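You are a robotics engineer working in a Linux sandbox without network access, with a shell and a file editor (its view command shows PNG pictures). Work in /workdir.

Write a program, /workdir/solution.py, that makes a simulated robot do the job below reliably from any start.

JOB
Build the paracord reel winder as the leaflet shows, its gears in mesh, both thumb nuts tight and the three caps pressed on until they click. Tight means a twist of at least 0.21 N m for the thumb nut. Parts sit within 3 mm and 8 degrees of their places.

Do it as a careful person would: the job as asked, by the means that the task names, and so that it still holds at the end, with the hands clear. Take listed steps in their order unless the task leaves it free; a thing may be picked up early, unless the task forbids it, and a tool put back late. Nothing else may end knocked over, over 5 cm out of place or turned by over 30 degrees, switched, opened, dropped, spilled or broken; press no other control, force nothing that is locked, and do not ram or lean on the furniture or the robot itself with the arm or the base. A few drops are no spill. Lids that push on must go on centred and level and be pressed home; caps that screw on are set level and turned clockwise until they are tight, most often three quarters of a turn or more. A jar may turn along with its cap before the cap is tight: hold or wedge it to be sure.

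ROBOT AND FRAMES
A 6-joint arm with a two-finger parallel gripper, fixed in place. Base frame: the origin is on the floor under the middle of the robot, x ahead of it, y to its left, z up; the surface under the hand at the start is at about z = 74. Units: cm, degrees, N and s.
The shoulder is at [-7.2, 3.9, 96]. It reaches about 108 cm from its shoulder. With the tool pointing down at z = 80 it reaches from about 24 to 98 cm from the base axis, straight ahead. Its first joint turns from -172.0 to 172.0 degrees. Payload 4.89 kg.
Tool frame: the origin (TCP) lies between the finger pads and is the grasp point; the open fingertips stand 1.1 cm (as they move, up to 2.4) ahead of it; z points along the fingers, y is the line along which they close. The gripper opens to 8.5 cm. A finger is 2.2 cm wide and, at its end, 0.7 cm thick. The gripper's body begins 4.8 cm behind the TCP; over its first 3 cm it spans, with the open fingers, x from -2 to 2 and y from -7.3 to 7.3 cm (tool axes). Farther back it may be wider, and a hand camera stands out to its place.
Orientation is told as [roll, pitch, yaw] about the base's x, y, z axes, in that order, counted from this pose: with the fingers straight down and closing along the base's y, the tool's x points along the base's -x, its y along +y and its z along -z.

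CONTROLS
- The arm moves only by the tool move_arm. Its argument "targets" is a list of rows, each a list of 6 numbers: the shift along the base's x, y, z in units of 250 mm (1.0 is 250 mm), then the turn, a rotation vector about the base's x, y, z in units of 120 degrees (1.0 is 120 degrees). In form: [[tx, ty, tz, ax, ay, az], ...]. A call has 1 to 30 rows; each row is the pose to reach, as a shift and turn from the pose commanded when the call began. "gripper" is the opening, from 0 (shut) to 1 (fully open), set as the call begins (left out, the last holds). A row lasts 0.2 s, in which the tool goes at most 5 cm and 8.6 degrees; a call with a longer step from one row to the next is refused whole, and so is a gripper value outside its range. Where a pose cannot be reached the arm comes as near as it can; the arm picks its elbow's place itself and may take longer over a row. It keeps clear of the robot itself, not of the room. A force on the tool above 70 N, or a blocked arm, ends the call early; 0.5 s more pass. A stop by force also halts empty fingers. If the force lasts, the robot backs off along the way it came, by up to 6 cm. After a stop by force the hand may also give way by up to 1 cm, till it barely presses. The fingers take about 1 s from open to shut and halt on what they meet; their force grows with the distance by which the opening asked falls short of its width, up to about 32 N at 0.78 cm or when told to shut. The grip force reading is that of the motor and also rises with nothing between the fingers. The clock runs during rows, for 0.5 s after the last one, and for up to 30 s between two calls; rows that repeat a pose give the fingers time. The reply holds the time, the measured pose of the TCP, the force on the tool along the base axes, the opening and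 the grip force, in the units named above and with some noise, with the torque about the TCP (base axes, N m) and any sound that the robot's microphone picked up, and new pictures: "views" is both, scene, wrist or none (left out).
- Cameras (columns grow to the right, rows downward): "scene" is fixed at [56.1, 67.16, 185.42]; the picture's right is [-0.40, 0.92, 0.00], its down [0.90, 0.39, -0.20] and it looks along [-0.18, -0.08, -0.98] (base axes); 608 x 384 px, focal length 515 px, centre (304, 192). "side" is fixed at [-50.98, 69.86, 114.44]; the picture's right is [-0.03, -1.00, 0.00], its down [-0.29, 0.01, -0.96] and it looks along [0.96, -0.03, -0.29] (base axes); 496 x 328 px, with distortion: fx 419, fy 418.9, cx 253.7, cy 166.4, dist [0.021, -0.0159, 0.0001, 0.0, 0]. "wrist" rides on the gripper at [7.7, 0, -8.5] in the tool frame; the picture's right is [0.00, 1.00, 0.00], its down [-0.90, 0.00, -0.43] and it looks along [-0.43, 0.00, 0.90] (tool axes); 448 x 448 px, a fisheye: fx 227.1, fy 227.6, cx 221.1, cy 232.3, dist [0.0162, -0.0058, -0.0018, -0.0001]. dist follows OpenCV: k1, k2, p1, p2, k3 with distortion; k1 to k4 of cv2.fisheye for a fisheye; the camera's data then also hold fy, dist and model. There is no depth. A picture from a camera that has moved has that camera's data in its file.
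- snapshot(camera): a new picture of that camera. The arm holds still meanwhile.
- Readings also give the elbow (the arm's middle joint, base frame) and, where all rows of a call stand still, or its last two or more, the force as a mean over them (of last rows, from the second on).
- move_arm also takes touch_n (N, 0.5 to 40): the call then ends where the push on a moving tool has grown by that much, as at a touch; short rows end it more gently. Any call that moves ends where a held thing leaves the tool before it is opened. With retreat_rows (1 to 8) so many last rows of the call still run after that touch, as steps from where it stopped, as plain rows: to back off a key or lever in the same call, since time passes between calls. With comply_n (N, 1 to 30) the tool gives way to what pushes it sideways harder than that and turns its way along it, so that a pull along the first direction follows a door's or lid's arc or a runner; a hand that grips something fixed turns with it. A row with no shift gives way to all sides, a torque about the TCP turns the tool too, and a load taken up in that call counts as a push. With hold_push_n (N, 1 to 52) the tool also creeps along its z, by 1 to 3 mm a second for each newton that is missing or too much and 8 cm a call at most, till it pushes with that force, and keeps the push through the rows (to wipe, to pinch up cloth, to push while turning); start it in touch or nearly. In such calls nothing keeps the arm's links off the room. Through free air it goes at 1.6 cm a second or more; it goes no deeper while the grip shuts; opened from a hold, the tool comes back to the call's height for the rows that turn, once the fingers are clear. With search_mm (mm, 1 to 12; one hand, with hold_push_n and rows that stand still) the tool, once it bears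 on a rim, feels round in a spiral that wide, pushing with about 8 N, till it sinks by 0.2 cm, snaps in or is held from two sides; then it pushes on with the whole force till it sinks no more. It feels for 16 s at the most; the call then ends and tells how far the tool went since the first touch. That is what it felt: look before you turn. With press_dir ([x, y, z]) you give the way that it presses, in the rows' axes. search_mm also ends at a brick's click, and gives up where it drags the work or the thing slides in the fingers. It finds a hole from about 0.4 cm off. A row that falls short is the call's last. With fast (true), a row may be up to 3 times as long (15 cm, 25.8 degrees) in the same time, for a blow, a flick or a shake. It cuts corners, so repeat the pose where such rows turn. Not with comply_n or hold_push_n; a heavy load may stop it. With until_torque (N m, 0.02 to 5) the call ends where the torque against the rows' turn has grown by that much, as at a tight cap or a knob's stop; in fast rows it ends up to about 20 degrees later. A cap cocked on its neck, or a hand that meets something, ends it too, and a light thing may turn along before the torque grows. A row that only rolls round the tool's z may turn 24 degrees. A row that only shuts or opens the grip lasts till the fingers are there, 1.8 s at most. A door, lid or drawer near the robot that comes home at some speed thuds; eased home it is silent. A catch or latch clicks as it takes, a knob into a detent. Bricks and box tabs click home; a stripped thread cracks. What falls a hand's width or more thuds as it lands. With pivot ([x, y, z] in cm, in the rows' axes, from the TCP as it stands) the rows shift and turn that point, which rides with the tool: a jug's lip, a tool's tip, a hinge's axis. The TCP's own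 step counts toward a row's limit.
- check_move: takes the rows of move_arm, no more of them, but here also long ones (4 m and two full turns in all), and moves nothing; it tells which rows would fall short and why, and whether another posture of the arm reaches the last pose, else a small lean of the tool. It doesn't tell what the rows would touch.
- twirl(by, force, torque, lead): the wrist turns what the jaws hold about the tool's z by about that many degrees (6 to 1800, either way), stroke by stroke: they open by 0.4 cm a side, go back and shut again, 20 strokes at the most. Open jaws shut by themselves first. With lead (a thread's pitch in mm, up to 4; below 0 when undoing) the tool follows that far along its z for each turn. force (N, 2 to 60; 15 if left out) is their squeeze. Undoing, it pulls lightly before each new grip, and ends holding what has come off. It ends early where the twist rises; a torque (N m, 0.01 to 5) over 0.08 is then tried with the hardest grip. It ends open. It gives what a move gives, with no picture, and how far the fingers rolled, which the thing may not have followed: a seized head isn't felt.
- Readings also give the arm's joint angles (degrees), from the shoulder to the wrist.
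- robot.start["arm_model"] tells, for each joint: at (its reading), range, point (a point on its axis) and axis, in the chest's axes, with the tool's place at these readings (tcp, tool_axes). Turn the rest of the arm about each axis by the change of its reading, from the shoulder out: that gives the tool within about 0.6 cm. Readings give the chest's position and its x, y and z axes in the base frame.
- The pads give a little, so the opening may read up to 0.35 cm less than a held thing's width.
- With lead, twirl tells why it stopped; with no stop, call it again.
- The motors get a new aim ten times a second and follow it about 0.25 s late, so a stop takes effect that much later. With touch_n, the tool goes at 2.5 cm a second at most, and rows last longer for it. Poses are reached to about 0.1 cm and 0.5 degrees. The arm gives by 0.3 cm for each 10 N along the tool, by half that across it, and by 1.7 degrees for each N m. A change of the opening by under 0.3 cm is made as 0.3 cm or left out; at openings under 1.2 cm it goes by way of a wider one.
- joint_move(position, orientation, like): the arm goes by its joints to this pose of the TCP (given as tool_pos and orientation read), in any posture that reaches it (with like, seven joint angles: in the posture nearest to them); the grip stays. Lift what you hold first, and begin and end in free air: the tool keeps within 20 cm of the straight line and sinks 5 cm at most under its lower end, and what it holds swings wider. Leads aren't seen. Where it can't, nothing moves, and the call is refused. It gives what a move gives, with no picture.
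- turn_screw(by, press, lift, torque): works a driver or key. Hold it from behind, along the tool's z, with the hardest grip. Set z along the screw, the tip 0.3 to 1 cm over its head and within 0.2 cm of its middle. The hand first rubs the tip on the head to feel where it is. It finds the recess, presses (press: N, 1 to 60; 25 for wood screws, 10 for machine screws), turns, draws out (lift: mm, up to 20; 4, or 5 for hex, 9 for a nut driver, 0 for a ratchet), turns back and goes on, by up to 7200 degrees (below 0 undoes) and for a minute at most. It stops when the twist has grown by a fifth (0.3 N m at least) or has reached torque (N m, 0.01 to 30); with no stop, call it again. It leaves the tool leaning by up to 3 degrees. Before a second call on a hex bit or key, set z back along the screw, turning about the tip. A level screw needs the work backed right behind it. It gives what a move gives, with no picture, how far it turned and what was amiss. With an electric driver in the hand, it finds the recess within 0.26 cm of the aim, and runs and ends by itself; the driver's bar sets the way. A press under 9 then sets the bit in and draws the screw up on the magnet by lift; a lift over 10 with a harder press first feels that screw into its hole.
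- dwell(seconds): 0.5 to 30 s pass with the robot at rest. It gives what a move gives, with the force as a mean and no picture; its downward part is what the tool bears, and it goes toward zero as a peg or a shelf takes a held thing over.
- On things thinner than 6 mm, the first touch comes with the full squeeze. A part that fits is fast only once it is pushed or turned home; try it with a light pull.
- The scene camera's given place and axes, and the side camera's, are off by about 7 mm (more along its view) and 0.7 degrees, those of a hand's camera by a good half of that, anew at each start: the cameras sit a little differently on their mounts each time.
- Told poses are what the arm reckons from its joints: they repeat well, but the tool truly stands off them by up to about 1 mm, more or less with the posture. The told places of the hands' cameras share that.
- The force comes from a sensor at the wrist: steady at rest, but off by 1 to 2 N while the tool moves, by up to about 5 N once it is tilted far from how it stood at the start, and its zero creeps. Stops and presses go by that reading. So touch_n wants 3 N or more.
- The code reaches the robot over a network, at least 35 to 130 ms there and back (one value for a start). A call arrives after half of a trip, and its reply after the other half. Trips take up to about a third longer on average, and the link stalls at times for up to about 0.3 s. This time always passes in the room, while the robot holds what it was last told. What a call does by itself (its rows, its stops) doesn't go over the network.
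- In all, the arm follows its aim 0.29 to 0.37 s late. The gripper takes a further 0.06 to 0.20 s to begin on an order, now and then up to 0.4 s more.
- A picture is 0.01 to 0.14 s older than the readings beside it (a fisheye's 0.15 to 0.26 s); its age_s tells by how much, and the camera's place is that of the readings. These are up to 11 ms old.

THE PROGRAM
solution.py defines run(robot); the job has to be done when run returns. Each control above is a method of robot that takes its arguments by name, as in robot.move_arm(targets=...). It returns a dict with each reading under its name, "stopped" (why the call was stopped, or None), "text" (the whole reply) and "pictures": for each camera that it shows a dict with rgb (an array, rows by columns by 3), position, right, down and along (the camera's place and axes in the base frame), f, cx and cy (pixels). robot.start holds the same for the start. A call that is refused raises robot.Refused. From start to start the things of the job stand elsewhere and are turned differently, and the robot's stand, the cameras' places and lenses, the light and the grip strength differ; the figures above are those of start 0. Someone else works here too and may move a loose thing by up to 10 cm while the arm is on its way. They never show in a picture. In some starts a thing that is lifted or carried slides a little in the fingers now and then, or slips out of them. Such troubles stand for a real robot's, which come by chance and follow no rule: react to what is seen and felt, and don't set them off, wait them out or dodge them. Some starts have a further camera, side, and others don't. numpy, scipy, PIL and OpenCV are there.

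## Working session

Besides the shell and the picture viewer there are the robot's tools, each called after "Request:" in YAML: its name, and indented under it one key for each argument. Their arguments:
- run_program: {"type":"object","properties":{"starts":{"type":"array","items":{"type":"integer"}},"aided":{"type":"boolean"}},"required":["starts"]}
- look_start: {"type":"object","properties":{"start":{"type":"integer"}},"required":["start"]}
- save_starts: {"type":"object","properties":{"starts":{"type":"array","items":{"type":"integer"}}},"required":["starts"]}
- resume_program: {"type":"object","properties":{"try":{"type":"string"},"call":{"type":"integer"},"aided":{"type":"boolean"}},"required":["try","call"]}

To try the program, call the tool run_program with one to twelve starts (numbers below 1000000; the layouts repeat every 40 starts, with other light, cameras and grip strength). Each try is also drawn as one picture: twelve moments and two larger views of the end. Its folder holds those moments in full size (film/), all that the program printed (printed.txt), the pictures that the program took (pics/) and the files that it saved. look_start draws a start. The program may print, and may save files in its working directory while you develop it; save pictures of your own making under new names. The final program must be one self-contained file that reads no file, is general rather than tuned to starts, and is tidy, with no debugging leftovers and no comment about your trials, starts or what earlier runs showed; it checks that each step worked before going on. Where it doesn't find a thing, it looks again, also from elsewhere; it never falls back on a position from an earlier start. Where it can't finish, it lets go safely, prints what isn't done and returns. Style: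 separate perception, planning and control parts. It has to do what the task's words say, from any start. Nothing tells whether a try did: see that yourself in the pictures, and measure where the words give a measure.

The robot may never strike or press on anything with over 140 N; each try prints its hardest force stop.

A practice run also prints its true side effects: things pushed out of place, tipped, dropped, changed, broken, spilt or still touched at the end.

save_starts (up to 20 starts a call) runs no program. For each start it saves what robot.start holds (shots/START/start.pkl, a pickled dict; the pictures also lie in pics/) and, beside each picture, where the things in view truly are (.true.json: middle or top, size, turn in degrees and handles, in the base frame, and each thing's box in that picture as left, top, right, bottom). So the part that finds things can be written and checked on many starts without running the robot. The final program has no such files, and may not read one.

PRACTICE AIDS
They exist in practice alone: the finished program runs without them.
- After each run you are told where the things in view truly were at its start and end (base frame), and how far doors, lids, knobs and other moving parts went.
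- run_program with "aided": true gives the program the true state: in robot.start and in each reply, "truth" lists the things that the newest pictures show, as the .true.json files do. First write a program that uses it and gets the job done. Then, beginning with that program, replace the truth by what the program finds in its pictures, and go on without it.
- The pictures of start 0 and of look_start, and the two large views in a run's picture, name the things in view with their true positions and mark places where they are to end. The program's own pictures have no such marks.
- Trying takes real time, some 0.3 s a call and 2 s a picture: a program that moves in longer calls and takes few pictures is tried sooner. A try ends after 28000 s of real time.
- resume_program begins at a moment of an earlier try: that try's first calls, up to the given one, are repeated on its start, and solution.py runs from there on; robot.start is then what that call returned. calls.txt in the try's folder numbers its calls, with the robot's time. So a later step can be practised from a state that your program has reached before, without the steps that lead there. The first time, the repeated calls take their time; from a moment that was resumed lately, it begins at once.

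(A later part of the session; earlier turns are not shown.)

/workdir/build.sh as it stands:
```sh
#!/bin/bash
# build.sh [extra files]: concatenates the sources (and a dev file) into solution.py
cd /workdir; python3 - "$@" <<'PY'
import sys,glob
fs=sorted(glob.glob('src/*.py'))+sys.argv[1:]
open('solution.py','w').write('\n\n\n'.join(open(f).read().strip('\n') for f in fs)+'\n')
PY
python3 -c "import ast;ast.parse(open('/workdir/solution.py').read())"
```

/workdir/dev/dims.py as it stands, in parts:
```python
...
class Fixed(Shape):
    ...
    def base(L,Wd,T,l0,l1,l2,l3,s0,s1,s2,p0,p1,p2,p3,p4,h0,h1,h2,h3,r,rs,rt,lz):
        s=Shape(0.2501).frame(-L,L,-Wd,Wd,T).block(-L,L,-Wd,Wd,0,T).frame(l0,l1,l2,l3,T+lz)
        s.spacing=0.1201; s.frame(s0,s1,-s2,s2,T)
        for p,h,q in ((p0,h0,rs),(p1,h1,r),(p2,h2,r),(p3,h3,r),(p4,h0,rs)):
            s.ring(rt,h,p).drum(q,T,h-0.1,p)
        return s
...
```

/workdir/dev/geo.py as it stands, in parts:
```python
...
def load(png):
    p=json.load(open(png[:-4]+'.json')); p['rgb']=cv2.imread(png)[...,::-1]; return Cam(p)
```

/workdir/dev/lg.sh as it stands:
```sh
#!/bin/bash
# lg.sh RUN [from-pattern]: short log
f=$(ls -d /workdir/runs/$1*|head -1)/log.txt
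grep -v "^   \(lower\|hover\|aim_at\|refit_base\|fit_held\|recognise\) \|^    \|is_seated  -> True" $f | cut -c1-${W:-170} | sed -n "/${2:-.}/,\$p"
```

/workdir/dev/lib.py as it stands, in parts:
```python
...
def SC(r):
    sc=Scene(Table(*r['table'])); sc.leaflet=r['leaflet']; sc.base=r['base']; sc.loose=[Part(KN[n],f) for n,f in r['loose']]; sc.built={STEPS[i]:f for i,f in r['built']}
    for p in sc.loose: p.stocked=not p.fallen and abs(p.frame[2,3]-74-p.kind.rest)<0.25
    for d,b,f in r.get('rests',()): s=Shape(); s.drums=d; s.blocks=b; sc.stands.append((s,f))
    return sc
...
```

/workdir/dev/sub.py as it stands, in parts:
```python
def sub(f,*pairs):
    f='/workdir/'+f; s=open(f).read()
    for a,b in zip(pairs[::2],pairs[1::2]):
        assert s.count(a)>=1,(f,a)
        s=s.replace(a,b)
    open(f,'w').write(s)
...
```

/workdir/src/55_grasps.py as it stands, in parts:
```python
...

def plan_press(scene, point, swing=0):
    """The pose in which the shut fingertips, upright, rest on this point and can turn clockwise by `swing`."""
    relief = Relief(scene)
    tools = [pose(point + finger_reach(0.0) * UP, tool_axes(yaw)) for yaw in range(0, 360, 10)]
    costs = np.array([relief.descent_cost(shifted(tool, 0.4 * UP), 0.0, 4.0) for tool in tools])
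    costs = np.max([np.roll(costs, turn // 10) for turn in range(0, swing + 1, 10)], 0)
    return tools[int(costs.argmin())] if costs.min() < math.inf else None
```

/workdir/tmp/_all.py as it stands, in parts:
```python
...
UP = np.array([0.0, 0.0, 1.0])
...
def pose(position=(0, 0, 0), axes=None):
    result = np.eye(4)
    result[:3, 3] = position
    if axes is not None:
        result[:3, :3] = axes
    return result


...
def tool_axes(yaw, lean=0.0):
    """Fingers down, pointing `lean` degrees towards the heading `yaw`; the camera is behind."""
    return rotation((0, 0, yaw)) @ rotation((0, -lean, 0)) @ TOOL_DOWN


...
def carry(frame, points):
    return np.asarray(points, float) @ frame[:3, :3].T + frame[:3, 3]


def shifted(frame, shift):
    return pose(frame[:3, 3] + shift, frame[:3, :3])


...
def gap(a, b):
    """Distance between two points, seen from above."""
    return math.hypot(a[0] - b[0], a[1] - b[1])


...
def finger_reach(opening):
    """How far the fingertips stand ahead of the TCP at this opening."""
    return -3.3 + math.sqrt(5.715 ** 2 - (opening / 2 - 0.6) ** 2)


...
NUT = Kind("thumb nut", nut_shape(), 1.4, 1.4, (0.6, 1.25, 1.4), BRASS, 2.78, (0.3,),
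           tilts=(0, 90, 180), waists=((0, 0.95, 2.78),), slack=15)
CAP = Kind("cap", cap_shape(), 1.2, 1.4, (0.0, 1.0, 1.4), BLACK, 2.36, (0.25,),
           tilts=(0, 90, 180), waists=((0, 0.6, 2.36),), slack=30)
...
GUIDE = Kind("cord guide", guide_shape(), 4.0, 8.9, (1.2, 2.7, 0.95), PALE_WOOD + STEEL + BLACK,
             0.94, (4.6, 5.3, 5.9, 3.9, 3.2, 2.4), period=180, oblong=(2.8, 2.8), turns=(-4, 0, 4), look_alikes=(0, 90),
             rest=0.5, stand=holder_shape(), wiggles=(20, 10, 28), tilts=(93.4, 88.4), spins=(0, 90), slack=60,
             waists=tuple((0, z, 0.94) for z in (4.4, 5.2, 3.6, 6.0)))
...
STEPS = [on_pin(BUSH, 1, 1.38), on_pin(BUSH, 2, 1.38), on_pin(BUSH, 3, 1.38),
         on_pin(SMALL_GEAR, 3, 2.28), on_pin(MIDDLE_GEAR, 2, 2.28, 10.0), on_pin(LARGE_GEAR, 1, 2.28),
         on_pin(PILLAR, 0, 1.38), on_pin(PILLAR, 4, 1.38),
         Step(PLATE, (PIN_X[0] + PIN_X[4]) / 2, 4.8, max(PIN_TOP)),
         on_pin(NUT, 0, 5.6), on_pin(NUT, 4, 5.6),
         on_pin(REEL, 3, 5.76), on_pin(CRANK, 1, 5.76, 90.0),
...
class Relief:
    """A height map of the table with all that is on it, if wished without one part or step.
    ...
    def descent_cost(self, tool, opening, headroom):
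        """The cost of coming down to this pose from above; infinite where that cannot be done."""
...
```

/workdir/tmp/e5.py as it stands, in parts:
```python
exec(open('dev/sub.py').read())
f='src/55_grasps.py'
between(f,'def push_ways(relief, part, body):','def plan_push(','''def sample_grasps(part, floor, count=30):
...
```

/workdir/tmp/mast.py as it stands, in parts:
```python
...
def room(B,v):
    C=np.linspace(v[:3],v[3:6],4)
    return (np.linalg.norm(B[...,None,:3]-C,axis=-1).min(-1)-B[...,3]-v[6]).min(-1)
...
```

```bash
cd /workdir && cat src/25_kit.py && cat dev/dbg.py && dev/lg.sh 044 | head -40
```

```text
# ----------------------------------------------------------------------------------------------
# The kit: its parts and their places, as the leaflet shows them
# ----------------------------------------------------------------------------------------------

BASE_LENGTH, BASE_WIDTH, BASE_TOP = 30.5, 9.0, 1.35
PIN_X = (-12.95, -7.365, -1.585, 2.973, 9.444)
PIN_TOP = (6.8, 8.22, 6.87, 10.87, 6.8)
SLOT_X = 13.43
LABEL = (-7.29, 3.78, -4.38, -3.04)
PLATE_HALF = (12.8, 2.0)
BASE_TOUCH, PLATE_PRESSES = (13.0, -2.5), (-10.3, 6.4)     # bare places for the fingertips
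NUT_TRAVEL = 0.76
GUIDE_EYE = np.array([(-0.2, -0.95, 7.0), (0.2, 0.95, 8.9)])


def base_shape():
    x, y = BASE_LENGTH / 2, BASE_WIDTH / 2
    shape = Shape(0.2).frame(-x, x, -y, y, BASE_TOP).frame(-x, x, -y, y, 0.0, 0.3).block(-x, x, -y, y, 0, BASE_TOP)
    shape.frame(*LABEL, BASE_TOP, 0.5).frame(SLOT_X - 0.23, SLOT_X + 0.23, -0.64, 0.64, BASE_TOP)
    for pin, top in zip(PIN_X, PIN_TOP):
        shape.drum(0.38, BASE_TOP, top - 0.1, pin)
    return shape


def tube_shape(radius, height):
    shape = Shape(0.1).ring(radius, height).ring(0.42, height).drum(radius, 0, height)
    return shape.ring(radius, 0.0, weight=0.4).ring(0.42, 0.0)


def nut_shape():
    shape = Shape(0.1).ring(1.36, 1.38).ring(0.44, 1.38).ring(1.36, 0.55, weight=0.5).drum(1.36, 0.55, 1.38)
    return shape.ring(0.8, 0.05).ring(0.8, 0.55).ring(0.44, 0.05).drum(0.8, 0.05, 0.55, weight=0)


def cap_shape():
    shape = Shape(0.1).ring(0.96, 1.4, weight=0.3).ring(1.18, 1.05).ring(1.18, 0.0, weight=0.5).ring(0.5, 0.0)
    return shape.drum(1.18, 0, 1.05).drum(0.96, 1.05, 1.4, weight=0)


def gear_shape(teeth, root, tip, hub, squared):
    shape = Shape().drum(tip, 0, 1.0, weight=0).drum(1.03, 1.0, hub).ring(1.03, hub).ring(0.43, 0.0)
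    for index, z, side in itertools.product(range(teeth), (0.0, 1.0), (-1, 1)):
        shape.line(*carry(upright(0, 0, z, 360 * index / teeth), [(root, 0.25 * side, 0), (tip, 0.11 * side, 0)]))
    if not squared:
        return shape.ring(0.43, hub)
    shape.frame(-0.66, 0.66, -0.66, 0.66, 4.7).ring(0.43, 4.7).posts(0.66, 0.66, hub, 4.7, 0.3)
    return shape.block(-0.66, 0.66, -0.66, 0.66, hub, 4.7)


def plate_shape():
    x, y = PLATE_HALF
    shape = Shape(0.15).frame(-x, x, -y, y, 0.8).block(-x, x, -y, y, 0, 0.8).ring(0.555, 0.8, -8.41)
    for x, radius in ((-11.2, 0.43), (-5.6, 1.1), (0.175, 0.43), (4.74, 1.1), (11.2, 0.43)):
        shape.ring(radius, 0.8, x)
    return shape


def reel_shape():
    shape = Shape().ring(3.1, 4.1).ring(3.1, 0.3, weight=0.5).frame(-0.72, 0.72, -0.72, 0.72, 4.1, 2.0)
    return shape.drum(3.1, 3.8, 4.1, weight=0).drum(3.1, 0, 0.3, weight=0).drum(1.43, 0.3, 3.8)


def crank_shape():
    shape = Shape().ring(1.53, 1.4).ring(1.53, 0.0, weight=0.4).drum(1.53, 0, 1.4).frame(-0.71, 0.71, -0.71, 0.71, 1.4)
    shape.drum(0.81, 0.73, 3.6, -3.78, weight=0.4).ring(0.52, 4.0, -3.78, weight=0.3).block(-4.5, -1, -0.75, 0.75, 0, 0.73)
    for y, z in itertools.product((-0.75, 0.75), (0.0, 0.73)):
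        shape.line((-1.4, y, z), (-4.5, y, z))
    return shape.drum(0.55, 3.6, 4.0, -3.78, weight=0)


def guide_shape():
    shape = Shape().drum(0.41, 1.4, 7.0).drum(0.8, 0.95, 1.4).ring(0.8, 1.4).ring(0.8, 0.95, weight=0.5)
    shape.block(-0.18, 0.18, -0.58, 0.58, 0, 0.95).frame(-0.18, 0.18, -0.58, 0.58, 0).posts(0.18, 0.58, 0, 0.95)
    shape.clear.append(GUIDE_EYE)
    return shape.loop(0.77, 0.36, pose(7.95 * UP, rotation((0, 90, 0))))


def holder_shape():
    """The wooden block in which the cord guide stands."""
    return Shape().frame(-2.8, 2.8, -2.8, 2.8, 0.95).block(-2.8, 2.8, -2.8, 2.8, -0.5, 0.95)


def sticks_shape():
    """The wooden sticks on which the bridge plate lies."""
    shape = Shape()
    for x0, x1, y, top in ((-9.1, -7.9, 3.0, 0.0), (7.9, 9.1, 3.0, 0.0), (-7.9, 7.9, 0.75, -0.7)):
        shape.frame(x0, x1, -y, y, top, 0.3).block(x0, x1, -y, y, -1.2, top)
    return shape


@dataclass(eq=False)
class Kind:
    """A kind of part."""
    name: str
    shape: Shape
    radius: float
    height: float
    face: tuple = ()           # inner radius, outer radius and height of a ring of even colour
    tints: tuple = ()          # how that colour may show against the table's wood
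    width: float = 0.0         # where the fingers take it
    tips: tuple = ()           # heights of the fingertips over its foot, the best first
    places: tuple = (0.0,)     # where along its x axis it can be taken to be moved about
    period: int = 0            # the turn after which it looks the same; 0 if it is round
    oblong: tuple = ()         # half the length and width of its face, if that is a rectangle
    turns: tuple = (0,)        # the turns to try when looking for it
    look_alikes: tuple = (0,)  # further turns after which it looks nearly the same
    rest: float = 0.0          # height of its foot while it lies ready
    stand: Shape = None        # what it then lies on, if not the table
    wiggles: tuple = ()        # the turns to and fro that bring it into line with its seat
    tilts: tuple = (0,)        # the tilts about its y axis in which it can rest on a table
    spins: tuple = ()          # its turns about its own axis in these tilts, where they matter
    slack: float = 3.0         # how far from the first of these it may be let go, to fall into it
    waists: tuple = ()         # (x, z, width) of the places at which it can be taken when fallen
    reversible: bool = False   # whether either end can be its foot

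    def __post_init__(self):
        self.lying = self.shape + self.stand if self.stand else self.shape

    def rests(self):
        """The poses in which it can rest, with its middle over the origin and its lowest point at z = 0."""
        for tilt, spin in itertools.zip_longest(self.tilts, self.spins, fillvalue=0):
            frame = pose(axes=rotation((0, tilt, 0))) @ upright(0, 0, -self.height / 2, spin)
            yield tilt, shifted(frame, -carry(frame, np.vstack(self.shape.solids()))[:, 2].min() * UP)


BRASS = [(-0.07, 0.5, 0.05), (-0.32, -0.15, 0.7)]     # in plain light and in glare
STEEL, BLACK, WHITE = [(-0.33, -0.4, 0.55)], [(-0.29, -0.41, -0.5)], [(-0.33, -0.4, 0.7)]
BLUE, RED, YELLOW = [(-0.82, -1.23, -0.4)], [(0.98, -0.4, -0.2)], [(-0.19, 0.75, 0.45)]
ORANGE, PALE_WOOD = [(0.6, 0.2, 0.3)], [(-0.08, 0.05, 0.3)]
BASE = Kind("base", base_shape(), 15.9, max(PIN_TOP))
BUSH = Kind("bush", tube_shape(0.89, 0.87), 0.9, 0.87, (0.5, 0.8, 0.87), BRASS, 1.8, (0.2,),
            tilts=(0, 90), waists=((0, 0.45, 1.8),), slack=40, reversible=True)
PILLAR = Kind("pillar", tube_shape(0.9, 3.4), 0.9, 3.4, (0.5, 0.8, 3.4), STEEL, 1.8, (1.0, 2.1),
              tilts=(0, 90), waists=((0, 1.7, 1.8), (0, 2.6, 1.8), (0, 0.8, 1.8)), slack=6, reversible=True)
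NUT = Kind("thumb nut", nut_shape(), 1.4, 1.4, (0.6, 1.25, 1.4), BRASS, 2.78, (0.3,),
           tilts=(0, 90, 180), waists=((0, 0.95, 2.78),), slack=15)
CAP = Kind("cap", cap_shape(), 1.2, 1.4, (0.0, 1.0, 1.4), BLACK, 2.36, (0.25,),
           tilts=(0, 90, 180), waists=((0, 0.6, 2.36),), slack=30)
SMALL_GEAR = Kind("small gear", gear_shape(12, 1.5, 2.04, 3.45, True), 2.05, 4.7, (0.7, 1.5, 1.0), BLUE,
                  2.07, (1.8, 2.3), period=90, turns=range(0, 30, 4), look_alikes=range(0, 90, 30),
                  wiggles=(12, 20), tilts=(0, 109), waists=((0, 0.5, 4.02), (0, 2.6, 2.07)), slack=30)
MIDDLE_GEAR = Kind("middle gear", gear_shape(18, 2.4, 2.97, 2.4, False), 3.0, 2.4, (1.2, 2.4, 1.0), WHITE,
                   2.07, (1.25,), period=20, turns=range(0, 20, 3),
                   wiggles=(12, 20, 20), tilts=(0, 144, 180), waists=((0, 0.5, 5.9),), slack=55)
LARGE_GEAR = Kind("large gear", gear_shape(20, 2.7, 3.25, 3.45, True), 3.25, 4.7, (1.2, 2.7, 1.0), RED,
                  2.07, (1.3, 2.0), period=90, turns=range(0, 18, 3), look_alikes=range(0, 90, 18),
                  wiggles=(12, 20, 20), tilts=(0, 124), waists=((0, 0.5, 6.45),), slack=40)
PLATE = Kind("bridge plate", plate_shape(), 13.0, 0.8, (0.6, 1.8, 0.8), YELLOW,
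             4.0, (-0.7, 0.0, 0.15), (0.0, -2.5, 2.5, -5.0, 5.0), period=360, oblong=PLATE_HALF, turns=(-2, 0, 2, 178, 180, 182),
             rest=1.2, stand=sticks_shape(), wiggles=(1.5, 1.5), slack=35)
REEL = Kind("reel", reel_shape(), 3.1, 4.1, (1.2, 2.9, 4.1), ORANGE,
            6.2, (1.2, 2.0), period=90, turns=range(0, 90, 9),
            wiggles=(12, 25, 35), tilts=(0, 90), waists=((0, 3.9, 6.2),), slack=25)
CRANK = Kind("crank", crank_shape(), 4.6, 4.0, (0.9, 1.4, 1.4), BLACK,
             3.08, (0.25,), period=360, turns=range(0, 360, 6), wiggles=(12, 25, 35),
             tilts=(0, 90, 90), spins=(0, 101, -101), waists=((-3.78, 2.8, 1.62), (-3.78, 3.2, 1.62)), slack=15)
GUIDE = Kind("cord guide", guide_shape(), 4.0, 8.9, (1.2, 2.7, 0.95), PALE_WOOD + STEEL + BLACK,
             0.94, (4.6, 5.3, 5.9, 3.9, 3.2, 2.4), period=180, oblong=(2.8, 2.8), turns=(-4, 0, 4), look_alikes=(0, 90),
             rest=0.5, stand=holder_shape(), wiggles=(20, 10, 28), tilts=(93.4, 88.4), spins=(0, 90), slack=60,
             waists=tuple((0, z, 0.94) for z in (4.4, 5.2, 3.6, 6.0)))


@dataclass(eq=False)
class Step:
    """A part's place on the base, and the height of its foot where it first meets pin or slot."""
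    kind: Kind
    x: float
    z: float
    entry: float
    yaw: float = 0.0

    @property
    def seat(self):
        return upright(self.x, 0, self.z, self.yaw)

    @property
    def leeway(self):
        """How far over its seat the part may stay when it is let go: a nut is yet to be turned down, a cap to be pressed."""
        return {NUT: NUT_TRAVEL + 0.22, CAP: 0.5}.get(self.kind, 0.3)

    def holds(self, kind, frame):
        """Whether a part of this kind, in this pose on the base, is in this step's place."""
        x, y, z = carry(inverse(self.seat), frame[:3, 3])
        return kind is self.kind and tilt_of(frame) < 8 and math.hypot(x, y) < 0.3 and -0.2 < z < self.leeway


def on_pin(kind, pin, z, yaw=0.0):
    return Step(kind, PIN_X[pin], z, PIN_TOP[pin], yaw)


STEPS = [on_pin(BUSH, 1, 1.38), on_pin(BUSH, 2, 1.38), on_pin(BUSH, 3, 1.38),
         on_pin(SMALL_GEAR, 3, 2.28), on_pin(MIDDLE_GEAR, 2, 2.28, 10.0), on_pin(LARGE_GEAR, 1, 2.28),
         on_pin(PILLAR, 0, 1.38), on_pin(PILLAR, 4, 1.38),
         Step(PLATE, (PIN_X[0] + PIN_X[4]) / 2, 4.8, max(PIN_TOP)),
         on_pin(NUT, 0, 5.6), on_pin(NUT, 4, 5.6),
         on_pin(REEL, 3, 5.76), on_pin(CRANK, 1, 5.76, 90.0),
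         on_pin(CAP, 1, PIN_TOP[1] - 0.86), on_pin(CAP, 2, PIN_TOP[2] - 0.86), on_pin(CAP, 3, PIN_TOP[3] - 0.86),
         Step(GUIDE, SLOT_X, 0.42, BASE_TOP)]


@dataclass(eq=False)
class Part:
    """A loose part; `stocked` while it is still on the holder or sticks in which it came."""
    kind: Kind
    frame: np.ndarray
    stocked: bool = False

    @property
    def shape(self):
        return self.kind.lying if self.on_stand else self.kind.shape

    @property
    def position(self):
        return self.frame[:3, 3]

    @property
    def middle(self):
        return carry(self.frame, self.kind.height / 2 * UP)

    @property
    def on_stand(self):
        return self.stocked and self.kind.stand is not None

    @property
    def fallen(self):
        return tilt_of(self.frame) > 30

    def at(self, frame):
        return Part(self.kind, frame, self.stocked)
import pickle, time, traceback
np.set_printoptions(precision=2,suppress=True,linewidth=200)
LOG=open('log.txt','w'); REC=[]; STATE={}; EVENTS=[]
def log(*a): print(*a,file=LOG,flush=True)
def short(r):
    if isinstance(r,np.ndarray) and r.shape==(4,4): return '%s/%.1f'%(r[:3,3],yaw_of(r))+('/t%.0f'%tilt_of(r) if 3<tilt_of(r)<177 else '')
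    if isinstance(r,(float,np.floating)): return '%.2f'%r
    if isinstance(r,(tuple,list)): return '('+','.join(short(x) for x in r[:4])+')'
    if isinstance(r,Part): return r.kind.name+short(r.frame)+('/flip' if tilt_of(r.frame)>177 else '')
    if isinstance(r,Kind): return r.name
    if isinstance(r,Step): return '%s@%.1f'%(r.kind.name,r.x)
    if isinstance(r,Grasp): return 'G[c%.1f lean%.0f yaw%.0f o%.1f]'%(r.cost,lean_of(r.tool),yaw_of(r.tool),r.opening)
    if isinstance(r,Move): return short((r.part,r.grasp,r.release,r.to_seat))
    if isinstance(r,Push): return 'PUSH'+short((r.part,r.tool,r.way,r.on_top))
    if isinstance(r,Release): return 'R[c%.1f %s]'%(r.cost,short(r.frame))
    if isinstance(r,(View,Scene,Shape)): return '_'
    return str(r)
def spy(owner,name,args=True):
    f=owner[name] if isinstance(owner,dict) else getattr(owner,name)
    def g(*a,**k):
        shown=a if isinstance(owner,dict) else a[1:]; t=time.time()
        try: r=f(*a,**k)
        except (Trouble,Impasse) as e:
            if not hasattr(e,'seen'): e.seen=1; log('  !',name,e,'#%d'%STATE['n']); EVENTS.extend(['%s#%d'%(str(e).replace('the ','')[:40],STATE['n'])]*(str(e)!='drop'))
            raise
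        b=STATE['b']; A=b.arm; extra=''
        if not isinstance(owner,dict):
            extra='t%.0f #%d F%.1f w%.2f %s'%(A.reply['time_s'],STATE.get('n',0),A.push,A.opening,'S' if A.stopped else '')
            if b.hand.part: extra+=' foot%s'%carry(inverse(b.scene.base),b.hand.frame[:3,3])
        if name in('push','peck','search','set_down','rub_round','press_cap','relocate_base','feel_round'): EVENTS.append((r.kind.name.split()[0]+'%.0f'%tilt_of(r.frame) if r else 'NOTFOUND') if name=='search' else name)
        log('  ',name,short(shown) if args else '','->',short(r),extra,'(%.0fs)'%(time.time()-t) if time.time()-t>20 else ''); return r
    if isinstance(owner,dict): owner[name]=g
    else: setattr(owner,name,g)
for n in ('sink','give_way','feel_round','wiggle','rub_round'): spy(Arm,n)
for c in (Builder,Hand,Lookout):
    for n in [n for n,f in vars(c).items() if callable(f) and n[0]!='_' and n not in('go','bring','look_at','look_over','look_round','look_along_base','review','check_hold','secure','install','let_go','press','regain','advance','find_lost','give_up')]: spy(c,n,n in('complete','search'))
for n in ('fit_held','refit_base','find_fallen','find_propped','find_threaded','is_seated','fit_mount','fit_base','plan_move'): spy(globals(),n,False)
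_init=Builder.__init__
def init(s,r): STATE['b']=s; _init(s,r)
Builder.__init__=init
_view=Arm.view
def view(s):
    v=_view(s); b=STATE['b']; sc=b.scene; h=b.hand
    REC.append(dict(pic=dict(s.reply['pictures']['wrist']),tool=s.tool,opening=s.opening,mount=s.mount,truth=s.reply.get('truth'),caller=traceback.extract_stack()[-2].name,n=STATE.get('n',0),
        held=h.held,part=h.part and h.part.kind.name,table=(sc.table.frame,sc.table.half),leaflet=sc.leaflet,base=sc.base,loose=[(p.kind.name,p.frame) for p in sc.loose],built=[(STEPS.index(k),f) for k,f in sc.built.items()],rests=[(s.drums,s.blocks,f) for s,f in sc.stands]))
    if h.part and s.reply.get('truth'):
        k=h.part.kind; fr=s.tool@h.held; c=carry(fr,(-1.53*(k is CRANK),0,k.height/2))
        T=[t for t in s.reply['truth'] if k.name in t['name']]
        if T:
            t=min(T,key=lambda t:np.linalg.norm(t['centre']-c)); log('    truth-held',(t['centre']-c)@tool_axes(yaw_of(s.tool)),'%.0f'%wrap(t['yaw']-yaw_of(fr),k.period or 1),t.get('size'),t.get('tilt',''))
    return v
Arm.view=view
class Count:
    def __init__(s,r): s.r=r; s.start=r.start; s.Refused=r.Refused
    def __getattr__(s,n):
        def f(**k):
            STATE['n']=STATE.get('n',0)+1; r=getattr(s.r,n)(**k)
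            if r.get('heard'): log('   heard',r['heard'],'#%d'%STATE['n'])
            if r.get('stopped') and 'as much as was asked' not in r['stopped']: log('   STOP',r['stopped'][:110],'#%d'%STATE['n'],r.get('wrist_torque'))
            if r.get('grip_force',0)>15 and 'gf' not in STATE and STATE['b'].hand.part: STATE['gf']=r['grip_force']
            if r.get('stops so far')!=STATE.get('stops') and 'tool_pos' in r: STATE['stops']=r.get('stops so far'); log('   STOPS',STATE['stops'],r.get('hardest press of base, trunk or arm so far'))
            return r
        return f
_run=run
def run(robot):
    t0=time.time()
    try: _run(Count(robot))
    except Exception: log(traceback.format_exc()); print(traceback.format_exc().splitlines()[-1][:200])
    b=STATE['b']; print('grip',STATE.get('gf'),'done',len(b.done),'sim %.0f real %.0f calls %d'%(b.arm.reply['time_s'],time.time()-t0,STATE['n']),'; '.join(EVENTS)[-700:])
    pickle.dump(REC,open('rec.pkl','wb'))
   plan_move  -> (cap[41.89 31.02 74.05]/0.0,G[c0.0 lean0 yaw60 o4.4],R[c0.0 [34.25 68.88 81.41]/-0.5],True)  
   take  -> None t881 #6 F-0.9 w2.36  foot[ 22.96 -23.68   2.03] 
   sink (1.14,10.00,0.20) -> True t893 #10 F2.4 w2.36  foot[-7.35  0.01  7.52] 
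   heard snap #11
   sink (0.80,16.00,0.10) -> True t896 #11 F16.7 w2.36  foot[-7.36  0.05  7.4 ] 
   complete (cap@-7.4) -> None t901 #14 F-0.2 w3.38  (27s)
   plan_move  -> (cap[52.95 30.46 74.05]/0.0,G[c1.3 lean-10 yaw140 o4.4],R[c2.7 [38.58 65.12 80.06]/-1.0],True)  
   take  -> None t918 #20 F-0.6 w2.36  foot[ 31.95 -16.66   2.01] 
   heard snap #25
   get_free  -> None t934 #27 F-0.4 w3.38  
   find_threaded  -> (138.53,cap[38.57 65.12 80.31]/-41.2)  
   find_fallen  -> (4.24,cap[29.29 51.63 75.23]/49.5/t90)  
   find_fallen  -> (11.37,cap[27.83 49.71 75.23]/50.9/t90)  
   find_fallen  -> (14.11,cap[31.93 49.98 75.25]/0.0)  
   find_propped  -> (8.95,cap[31.58 49.59 76.15]/-8.0/t42)  
   search (cap[38.6  65.1  81.34]/-1.6,cap@-1.6) -> cap[38.57 65.12 80.31]/-41.2 t987 #47 F0.0 w8.50  (33s)
  ! touch there is no room to press #47
   find_threaded  -> (150.66,cap[38.59 65.1  80.06]/-41.2)  
   find_fallen  -> (0.99,cap[32.9  50.83 76.43]/-117.3/t90)  
   find_fallen  -> (12.90,cap[32.86 50.22 75.23]/-127.1/t90)  
   find_fallen  -> (14.60,cap[34.62 49.09 76.43]/148.8/t90)  
   find_propped  -> (14.65,cap[33.62 49.49 75.99]/-36.5/t77)  
   search (cap[38.59 65.12 80.06]/-41.2,cap@-1.6) -> cap[38.59 65.1  80.06]/-41.2 t1047 #67 F0.0 w8.50  (31s)
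  ! touch there is no room to press #67
   find_threaded  -> (167.47,cap[38.61 65.12 80.31]/-41.2)  
   find_fallen  -> (0.82,cap[32.53 50.08 75.25]/-0.0)  
   find_fallen  -> (12.01,cap[32.18 50.72 75.23]/-128.3/t90)  
   find_fallen  -> (11.96,cap[31.99 49.56 76.43]/-129.2/t90)  
   find_propped  -> (12.17,cap[32.7  50.32 75.88]/-128.7/t89)  
   search (cap[38.59 65.12 80.06]/-41.2,cap@-1.6) -> cap[38.61 65.12 80.31]/-41.2 t1109 #87 F0.0 w8.50  (31s)
  ! touch there is no room to press #87
   find_threaded  -> (141.27,cap[38.58 65.11 80.31]/-41.2)  
   find_fallen  -> (3.63,cap[29.05 51.83 75.23]/51.6/t90)  
   find_fallen  -> (9.02,cap[27.57 49.92 75.23]/51.0/t90)  
   find_fallen  -> (8.91,cap[27.18 50.32 76.43]/51.0/t90)  
   find_propped  -> (8.47,cap[27.57 50.19 76.22]/49.0/t84)  
   search (cap[38.59 65.12 80.06]/-41.2,cap@-1.6) -> cap[38.58 65.11 80.31]/-41.2 t1176 #108 F0.0 w8.50  (34s)
  ! touch there is no room to press #108
   find_threaded  -> (159.00,cap[38.61 65.1  80.06]/-41.2)  
   find_fallen  -> (0.82,cap[25.81 56.11 74.05]/0.0)  
```

```bash
cd /workdir && cat dev/sub.py && python3 - <<'EOF'
exec(open('dev/sub.py').read())
old=open('src/55_grasps.py').read()
old=old[old.index('def plan_press('):]
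new='''def plan_press(scene, point, swing=0):
    """The pose in which the shut fingertips, upright, rest on this point and can turn clockwise by `swing`.

    Unless they are to turn, they may stand a little aside where there is no other room.
    """
    relief = Relief(scene)
    for aside in (0.0,) if swing else (0.0, 0.5, -0.5):
        tools = [pose(point + finger_reach(0.0) * UP, tool_axes(yaw)) @ pose((aside, 0, 0)) for yaw in range(0, 360, 10)]
        costs = np.array([relief.descent_cost(shifted(tool, 0.4 * UP), 0.0, 4.0) for tool in tools])
        costs = np.max([np.roll(costs, turn // 10) for turn in range(0, swing + 1, 10)], 0)
        if costs.min() < math.inf:
            return tools[int(costs.argmin())]
    return None
'''
sub('src/55_grasps.py',old,new)
EOF
cat > tmp/pp.py <<'EOF'
exec(open('dev/lib.py').read())
for n in range(40):
    r=pickle.load(open(f'tmp/platescene{n}.pkl','rb')); sc=SC(r); sc.loose=[]
    out=[]
    for i in range(8,17):
        st=STEPS[i]; sc.built[st]=st.seat
        if st.kind in (CAP,GUIDE,NUT):
            p=carry(sc.base@st.seat,st.kind.height*UP)
            t=plan_press(sc,p,60 if st.kind is NUT else 0)
            out.append('NONE' if t is None else '%.1f'%gap(t[:3,3],p))
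    print(n,out)
EOF
OMP_NUM_THREADS=1 python3 tmp/pp.py
```

```text
def sub(f,*pairs):
    f='/workdir/'+f; s=open(f).read()
    for a,b in zip(pairs[::2],pairs[1::2]):
        assert s.count(a)>=1,(f,a)
        s=s.replace(a,b)
    open(f,'w').write(s)
def between(f,a,b,new):
    f='/workdir/'+f; s=open(f).read(); i=s.index(a); j=s.index(b,i+1) if b else len(s)
    open(f,'w').write(s[:i]+new+s[j:])
0 ['0.0', '0.0', '0.0', '0.5', '0.0', '0.0']
1 ['0.0', '0.0', '0.0', '0.0', '0.0', '0.0']
2 ['0.0', '0.0', '0.0', '0.5', '0.0', '0.0']
3 ['0.0', '0.0', '0.0', '0.0', '0.0', '0.0']
4 ['0.0', '0.0', '0.0', '0.5', '0.0', '0.0']
5 ['0.0', '0.0', '0.0', '0.0', '0.0', '0.0']
6 ['0.0', '0.0', '0.0', '0.0', '0.0', '0.0']
7 ['0.0', '0.0', '0.0', '0.5', '0.0', '0.0']
8 ['0.0', '0.0', '0.0', '0.5', '0.0', '0.0']
9 ['0.0', '0.0', '0.0', '0.0', '0.0', '0.0']
10 ['0.0', '0.0', '0.0', '0.5', '0.0', '0.0']
11 ['0.0', '0.0', '0.0', '0.5', '0.0', '0.0']
12 ['0.0', '0.0', '0.0', '0.0', '0.0', '0.0']
13 ['0.0', '0.0', '0.0', '0.0', '0.0', '0.0']
14 ['0.0', '0.0', '0.0', '0.5', '0.0', '0.0']
15 ['0.0', '0.0', '0.0', '0.0', '0.0', '0.0']
16 ['0.0', '0.0', '0.0', '0.5', '0.0', '0.0']
17 ['0.0', '0.0', '0.0', '0.0', '0.0', '0.0']
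18 ['0.0', '0.0', '0.0', '0.5', '0.0', '0.0']
19 ['0.0', '0.0', '0.0', '0.0', '0.0', '0.0']
20 ['0.0', '0.0', '0.0', '0.0', '0.0', '0.0']
21 ['0.0', '0.0', '0.0', '0.0', '0.0', '0.0']
22 ['0.0', '0.0', '0.0', '0.0', '0.0', '0.0']
23 ['0.0', '0.0', '0.0', '0.0', '0.0', '0.0']
24 ['0.0', '0.0', '0.0', '0.5', '0.0', '0.0']
25 ['0.0', '0.0', '0.0', '0.0', '0.0', '0.0']
26 ['0.0', '0.0', '0.0', '0.0', '0.0', '0.0']
27 ['0.0', '0.0', '0.0', '0.0', '0.0', '0.0']
28 ['0.0', '0.0', '0.0', '0.0', '0.0', '0.0']
29 ['0.0', '0.0', '0.0', '0.5', '0.0', '0.0']
30 ['0.0', '0.0', '0.0', '0.0', '0.0', '0.0']
31 ['0.0', '0.0', '0.0', '0.0', '0.0', '0.0']
32 ['0.0', '0.0', '0.0', '0.0', '0.0', '0.0']
33 ['0.0', '0.0', '0.0', '0.5', '0.0', '0.0']
34 ['0.0', '0.0', '0.0', '0.0', '0.0', '0.0']
35 ['0.0', '0.0', '0.0', '0.5', '0.0', '0.0']
36 ['0.0', '0.0', '0.0', '0.0', '0.0', '0.0']
37 ['0.0', '0.0', '0.0', '0.0', '0.0', '0.0']
38 ['0.0', '0.0', '0.0', '0.5', '0.0', '0.0']
39 ['0.0', '0.0', '0.0', '0.5', '0.0', '0.0']
```

```bash
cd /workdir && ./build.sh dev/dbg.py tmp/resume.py
```

```text
(no output)
```

Request:
resume_program:
  try: "040_start124"
  call: 342

```text
start 124: the program ran to its end; ended at 1357 s after 156 calls; force stops 0; side effects: none; picture: runs/045_start124/film.png
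truly, at the start (base frame, cm): winder base middle [39.8, 64.1, 79.4], turned -41.0 degrees; shaft bush middle [10.1, 63.7, 74.4], turned 5.0 degrees; large gear middle [15.1, 80.4, 76.3], turned 41.0 degrees; shaft bush middle [14.6, 67.2, 74.4], turned -128.0 degrees; middle gear middle [4.3, 75.7, 75.2], turned -174.0 degrees; shaft bush middle [-6.4, 79.8, 74.4], turned -124.0 degrees; small gear middle [23.8, 87.5, 76.3], turned 95.0 degrees; pillar middle [28.2, 62.9, 75.7], turned -101.0 degrees; pillar middle [20.0, 71.7, 75.7], turned -147.0 degrees; bridge plate middle [26.6, 52.9, 75.6], turned -38.0 degrees; crank middle [45.9, 34.9, 76.0], turned -51.0 degrees; winder reel middle [53.7, 42.6, 76.0], turned 63.0 degrees; cord guide middle [58.4, 50.4, 78.9], turned -36.0 degrees; shaft cap middle [53.0, 30.5, 74.7], turned 146.0 degrees; shaft cap middle [68.8, 40.6, 74.7], turned 71.0 degrees; shaft cap middle [42.0, 31.0, 74.7], turned 162.0 degrees
truly, at the end (base frame, cm): winder base middle [39.8, 64.0, 79.4], turned -41.0 degrees; large gear middle [34.2, 68.8, 78.6], turned 50.0 degrees; middle gear middle [38.7, 65.1, 77.5], turned -171.0 degrees; small gear middle [42.0, 62.1, 78.6], turned 137.0 degrees; pillar middle [30.0, 72.5, 77.1], turned -102.0 degrees; bridge plate middle [38.5, 65.2, 79.2], turned -41.0 degrees; crank middle [33.2, 67.5, 81.8], turned 50.0 degrees; winder reel middle [42.0, 62.1, 81.8], turned 49.0 degrees; cord guide middle [50.0, 55.3, 78.8], turned 138.0 degrees; shaft cap middle [38.6, 65.1, 80.7], turned 157.0 degrees; shaft cap middle [42.1, 62.1, 84.7], turned 69.0 degrees; shaft cap middle [34.2, 68.9, 82.1], turned 161.0 degrees; thumb nut middle [30.0, 72.5, 80.3], turned -176.0 degrees; thumb nut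 middle [47.0, 57.9, 80.3], turned -17.0 degrees; winder leaflet middle [53.7, 76.5, 87.3], turned -44.0 degrees; guide block middle [58.4, 50.4, 74.7], turned -37.0 degrees
grip 28.4 done 17 sim 1357 real 316 calls 156 X; cap0; press_cap; X; cap0; press_cap; X; set_down; cord88; set_down; cord88
```

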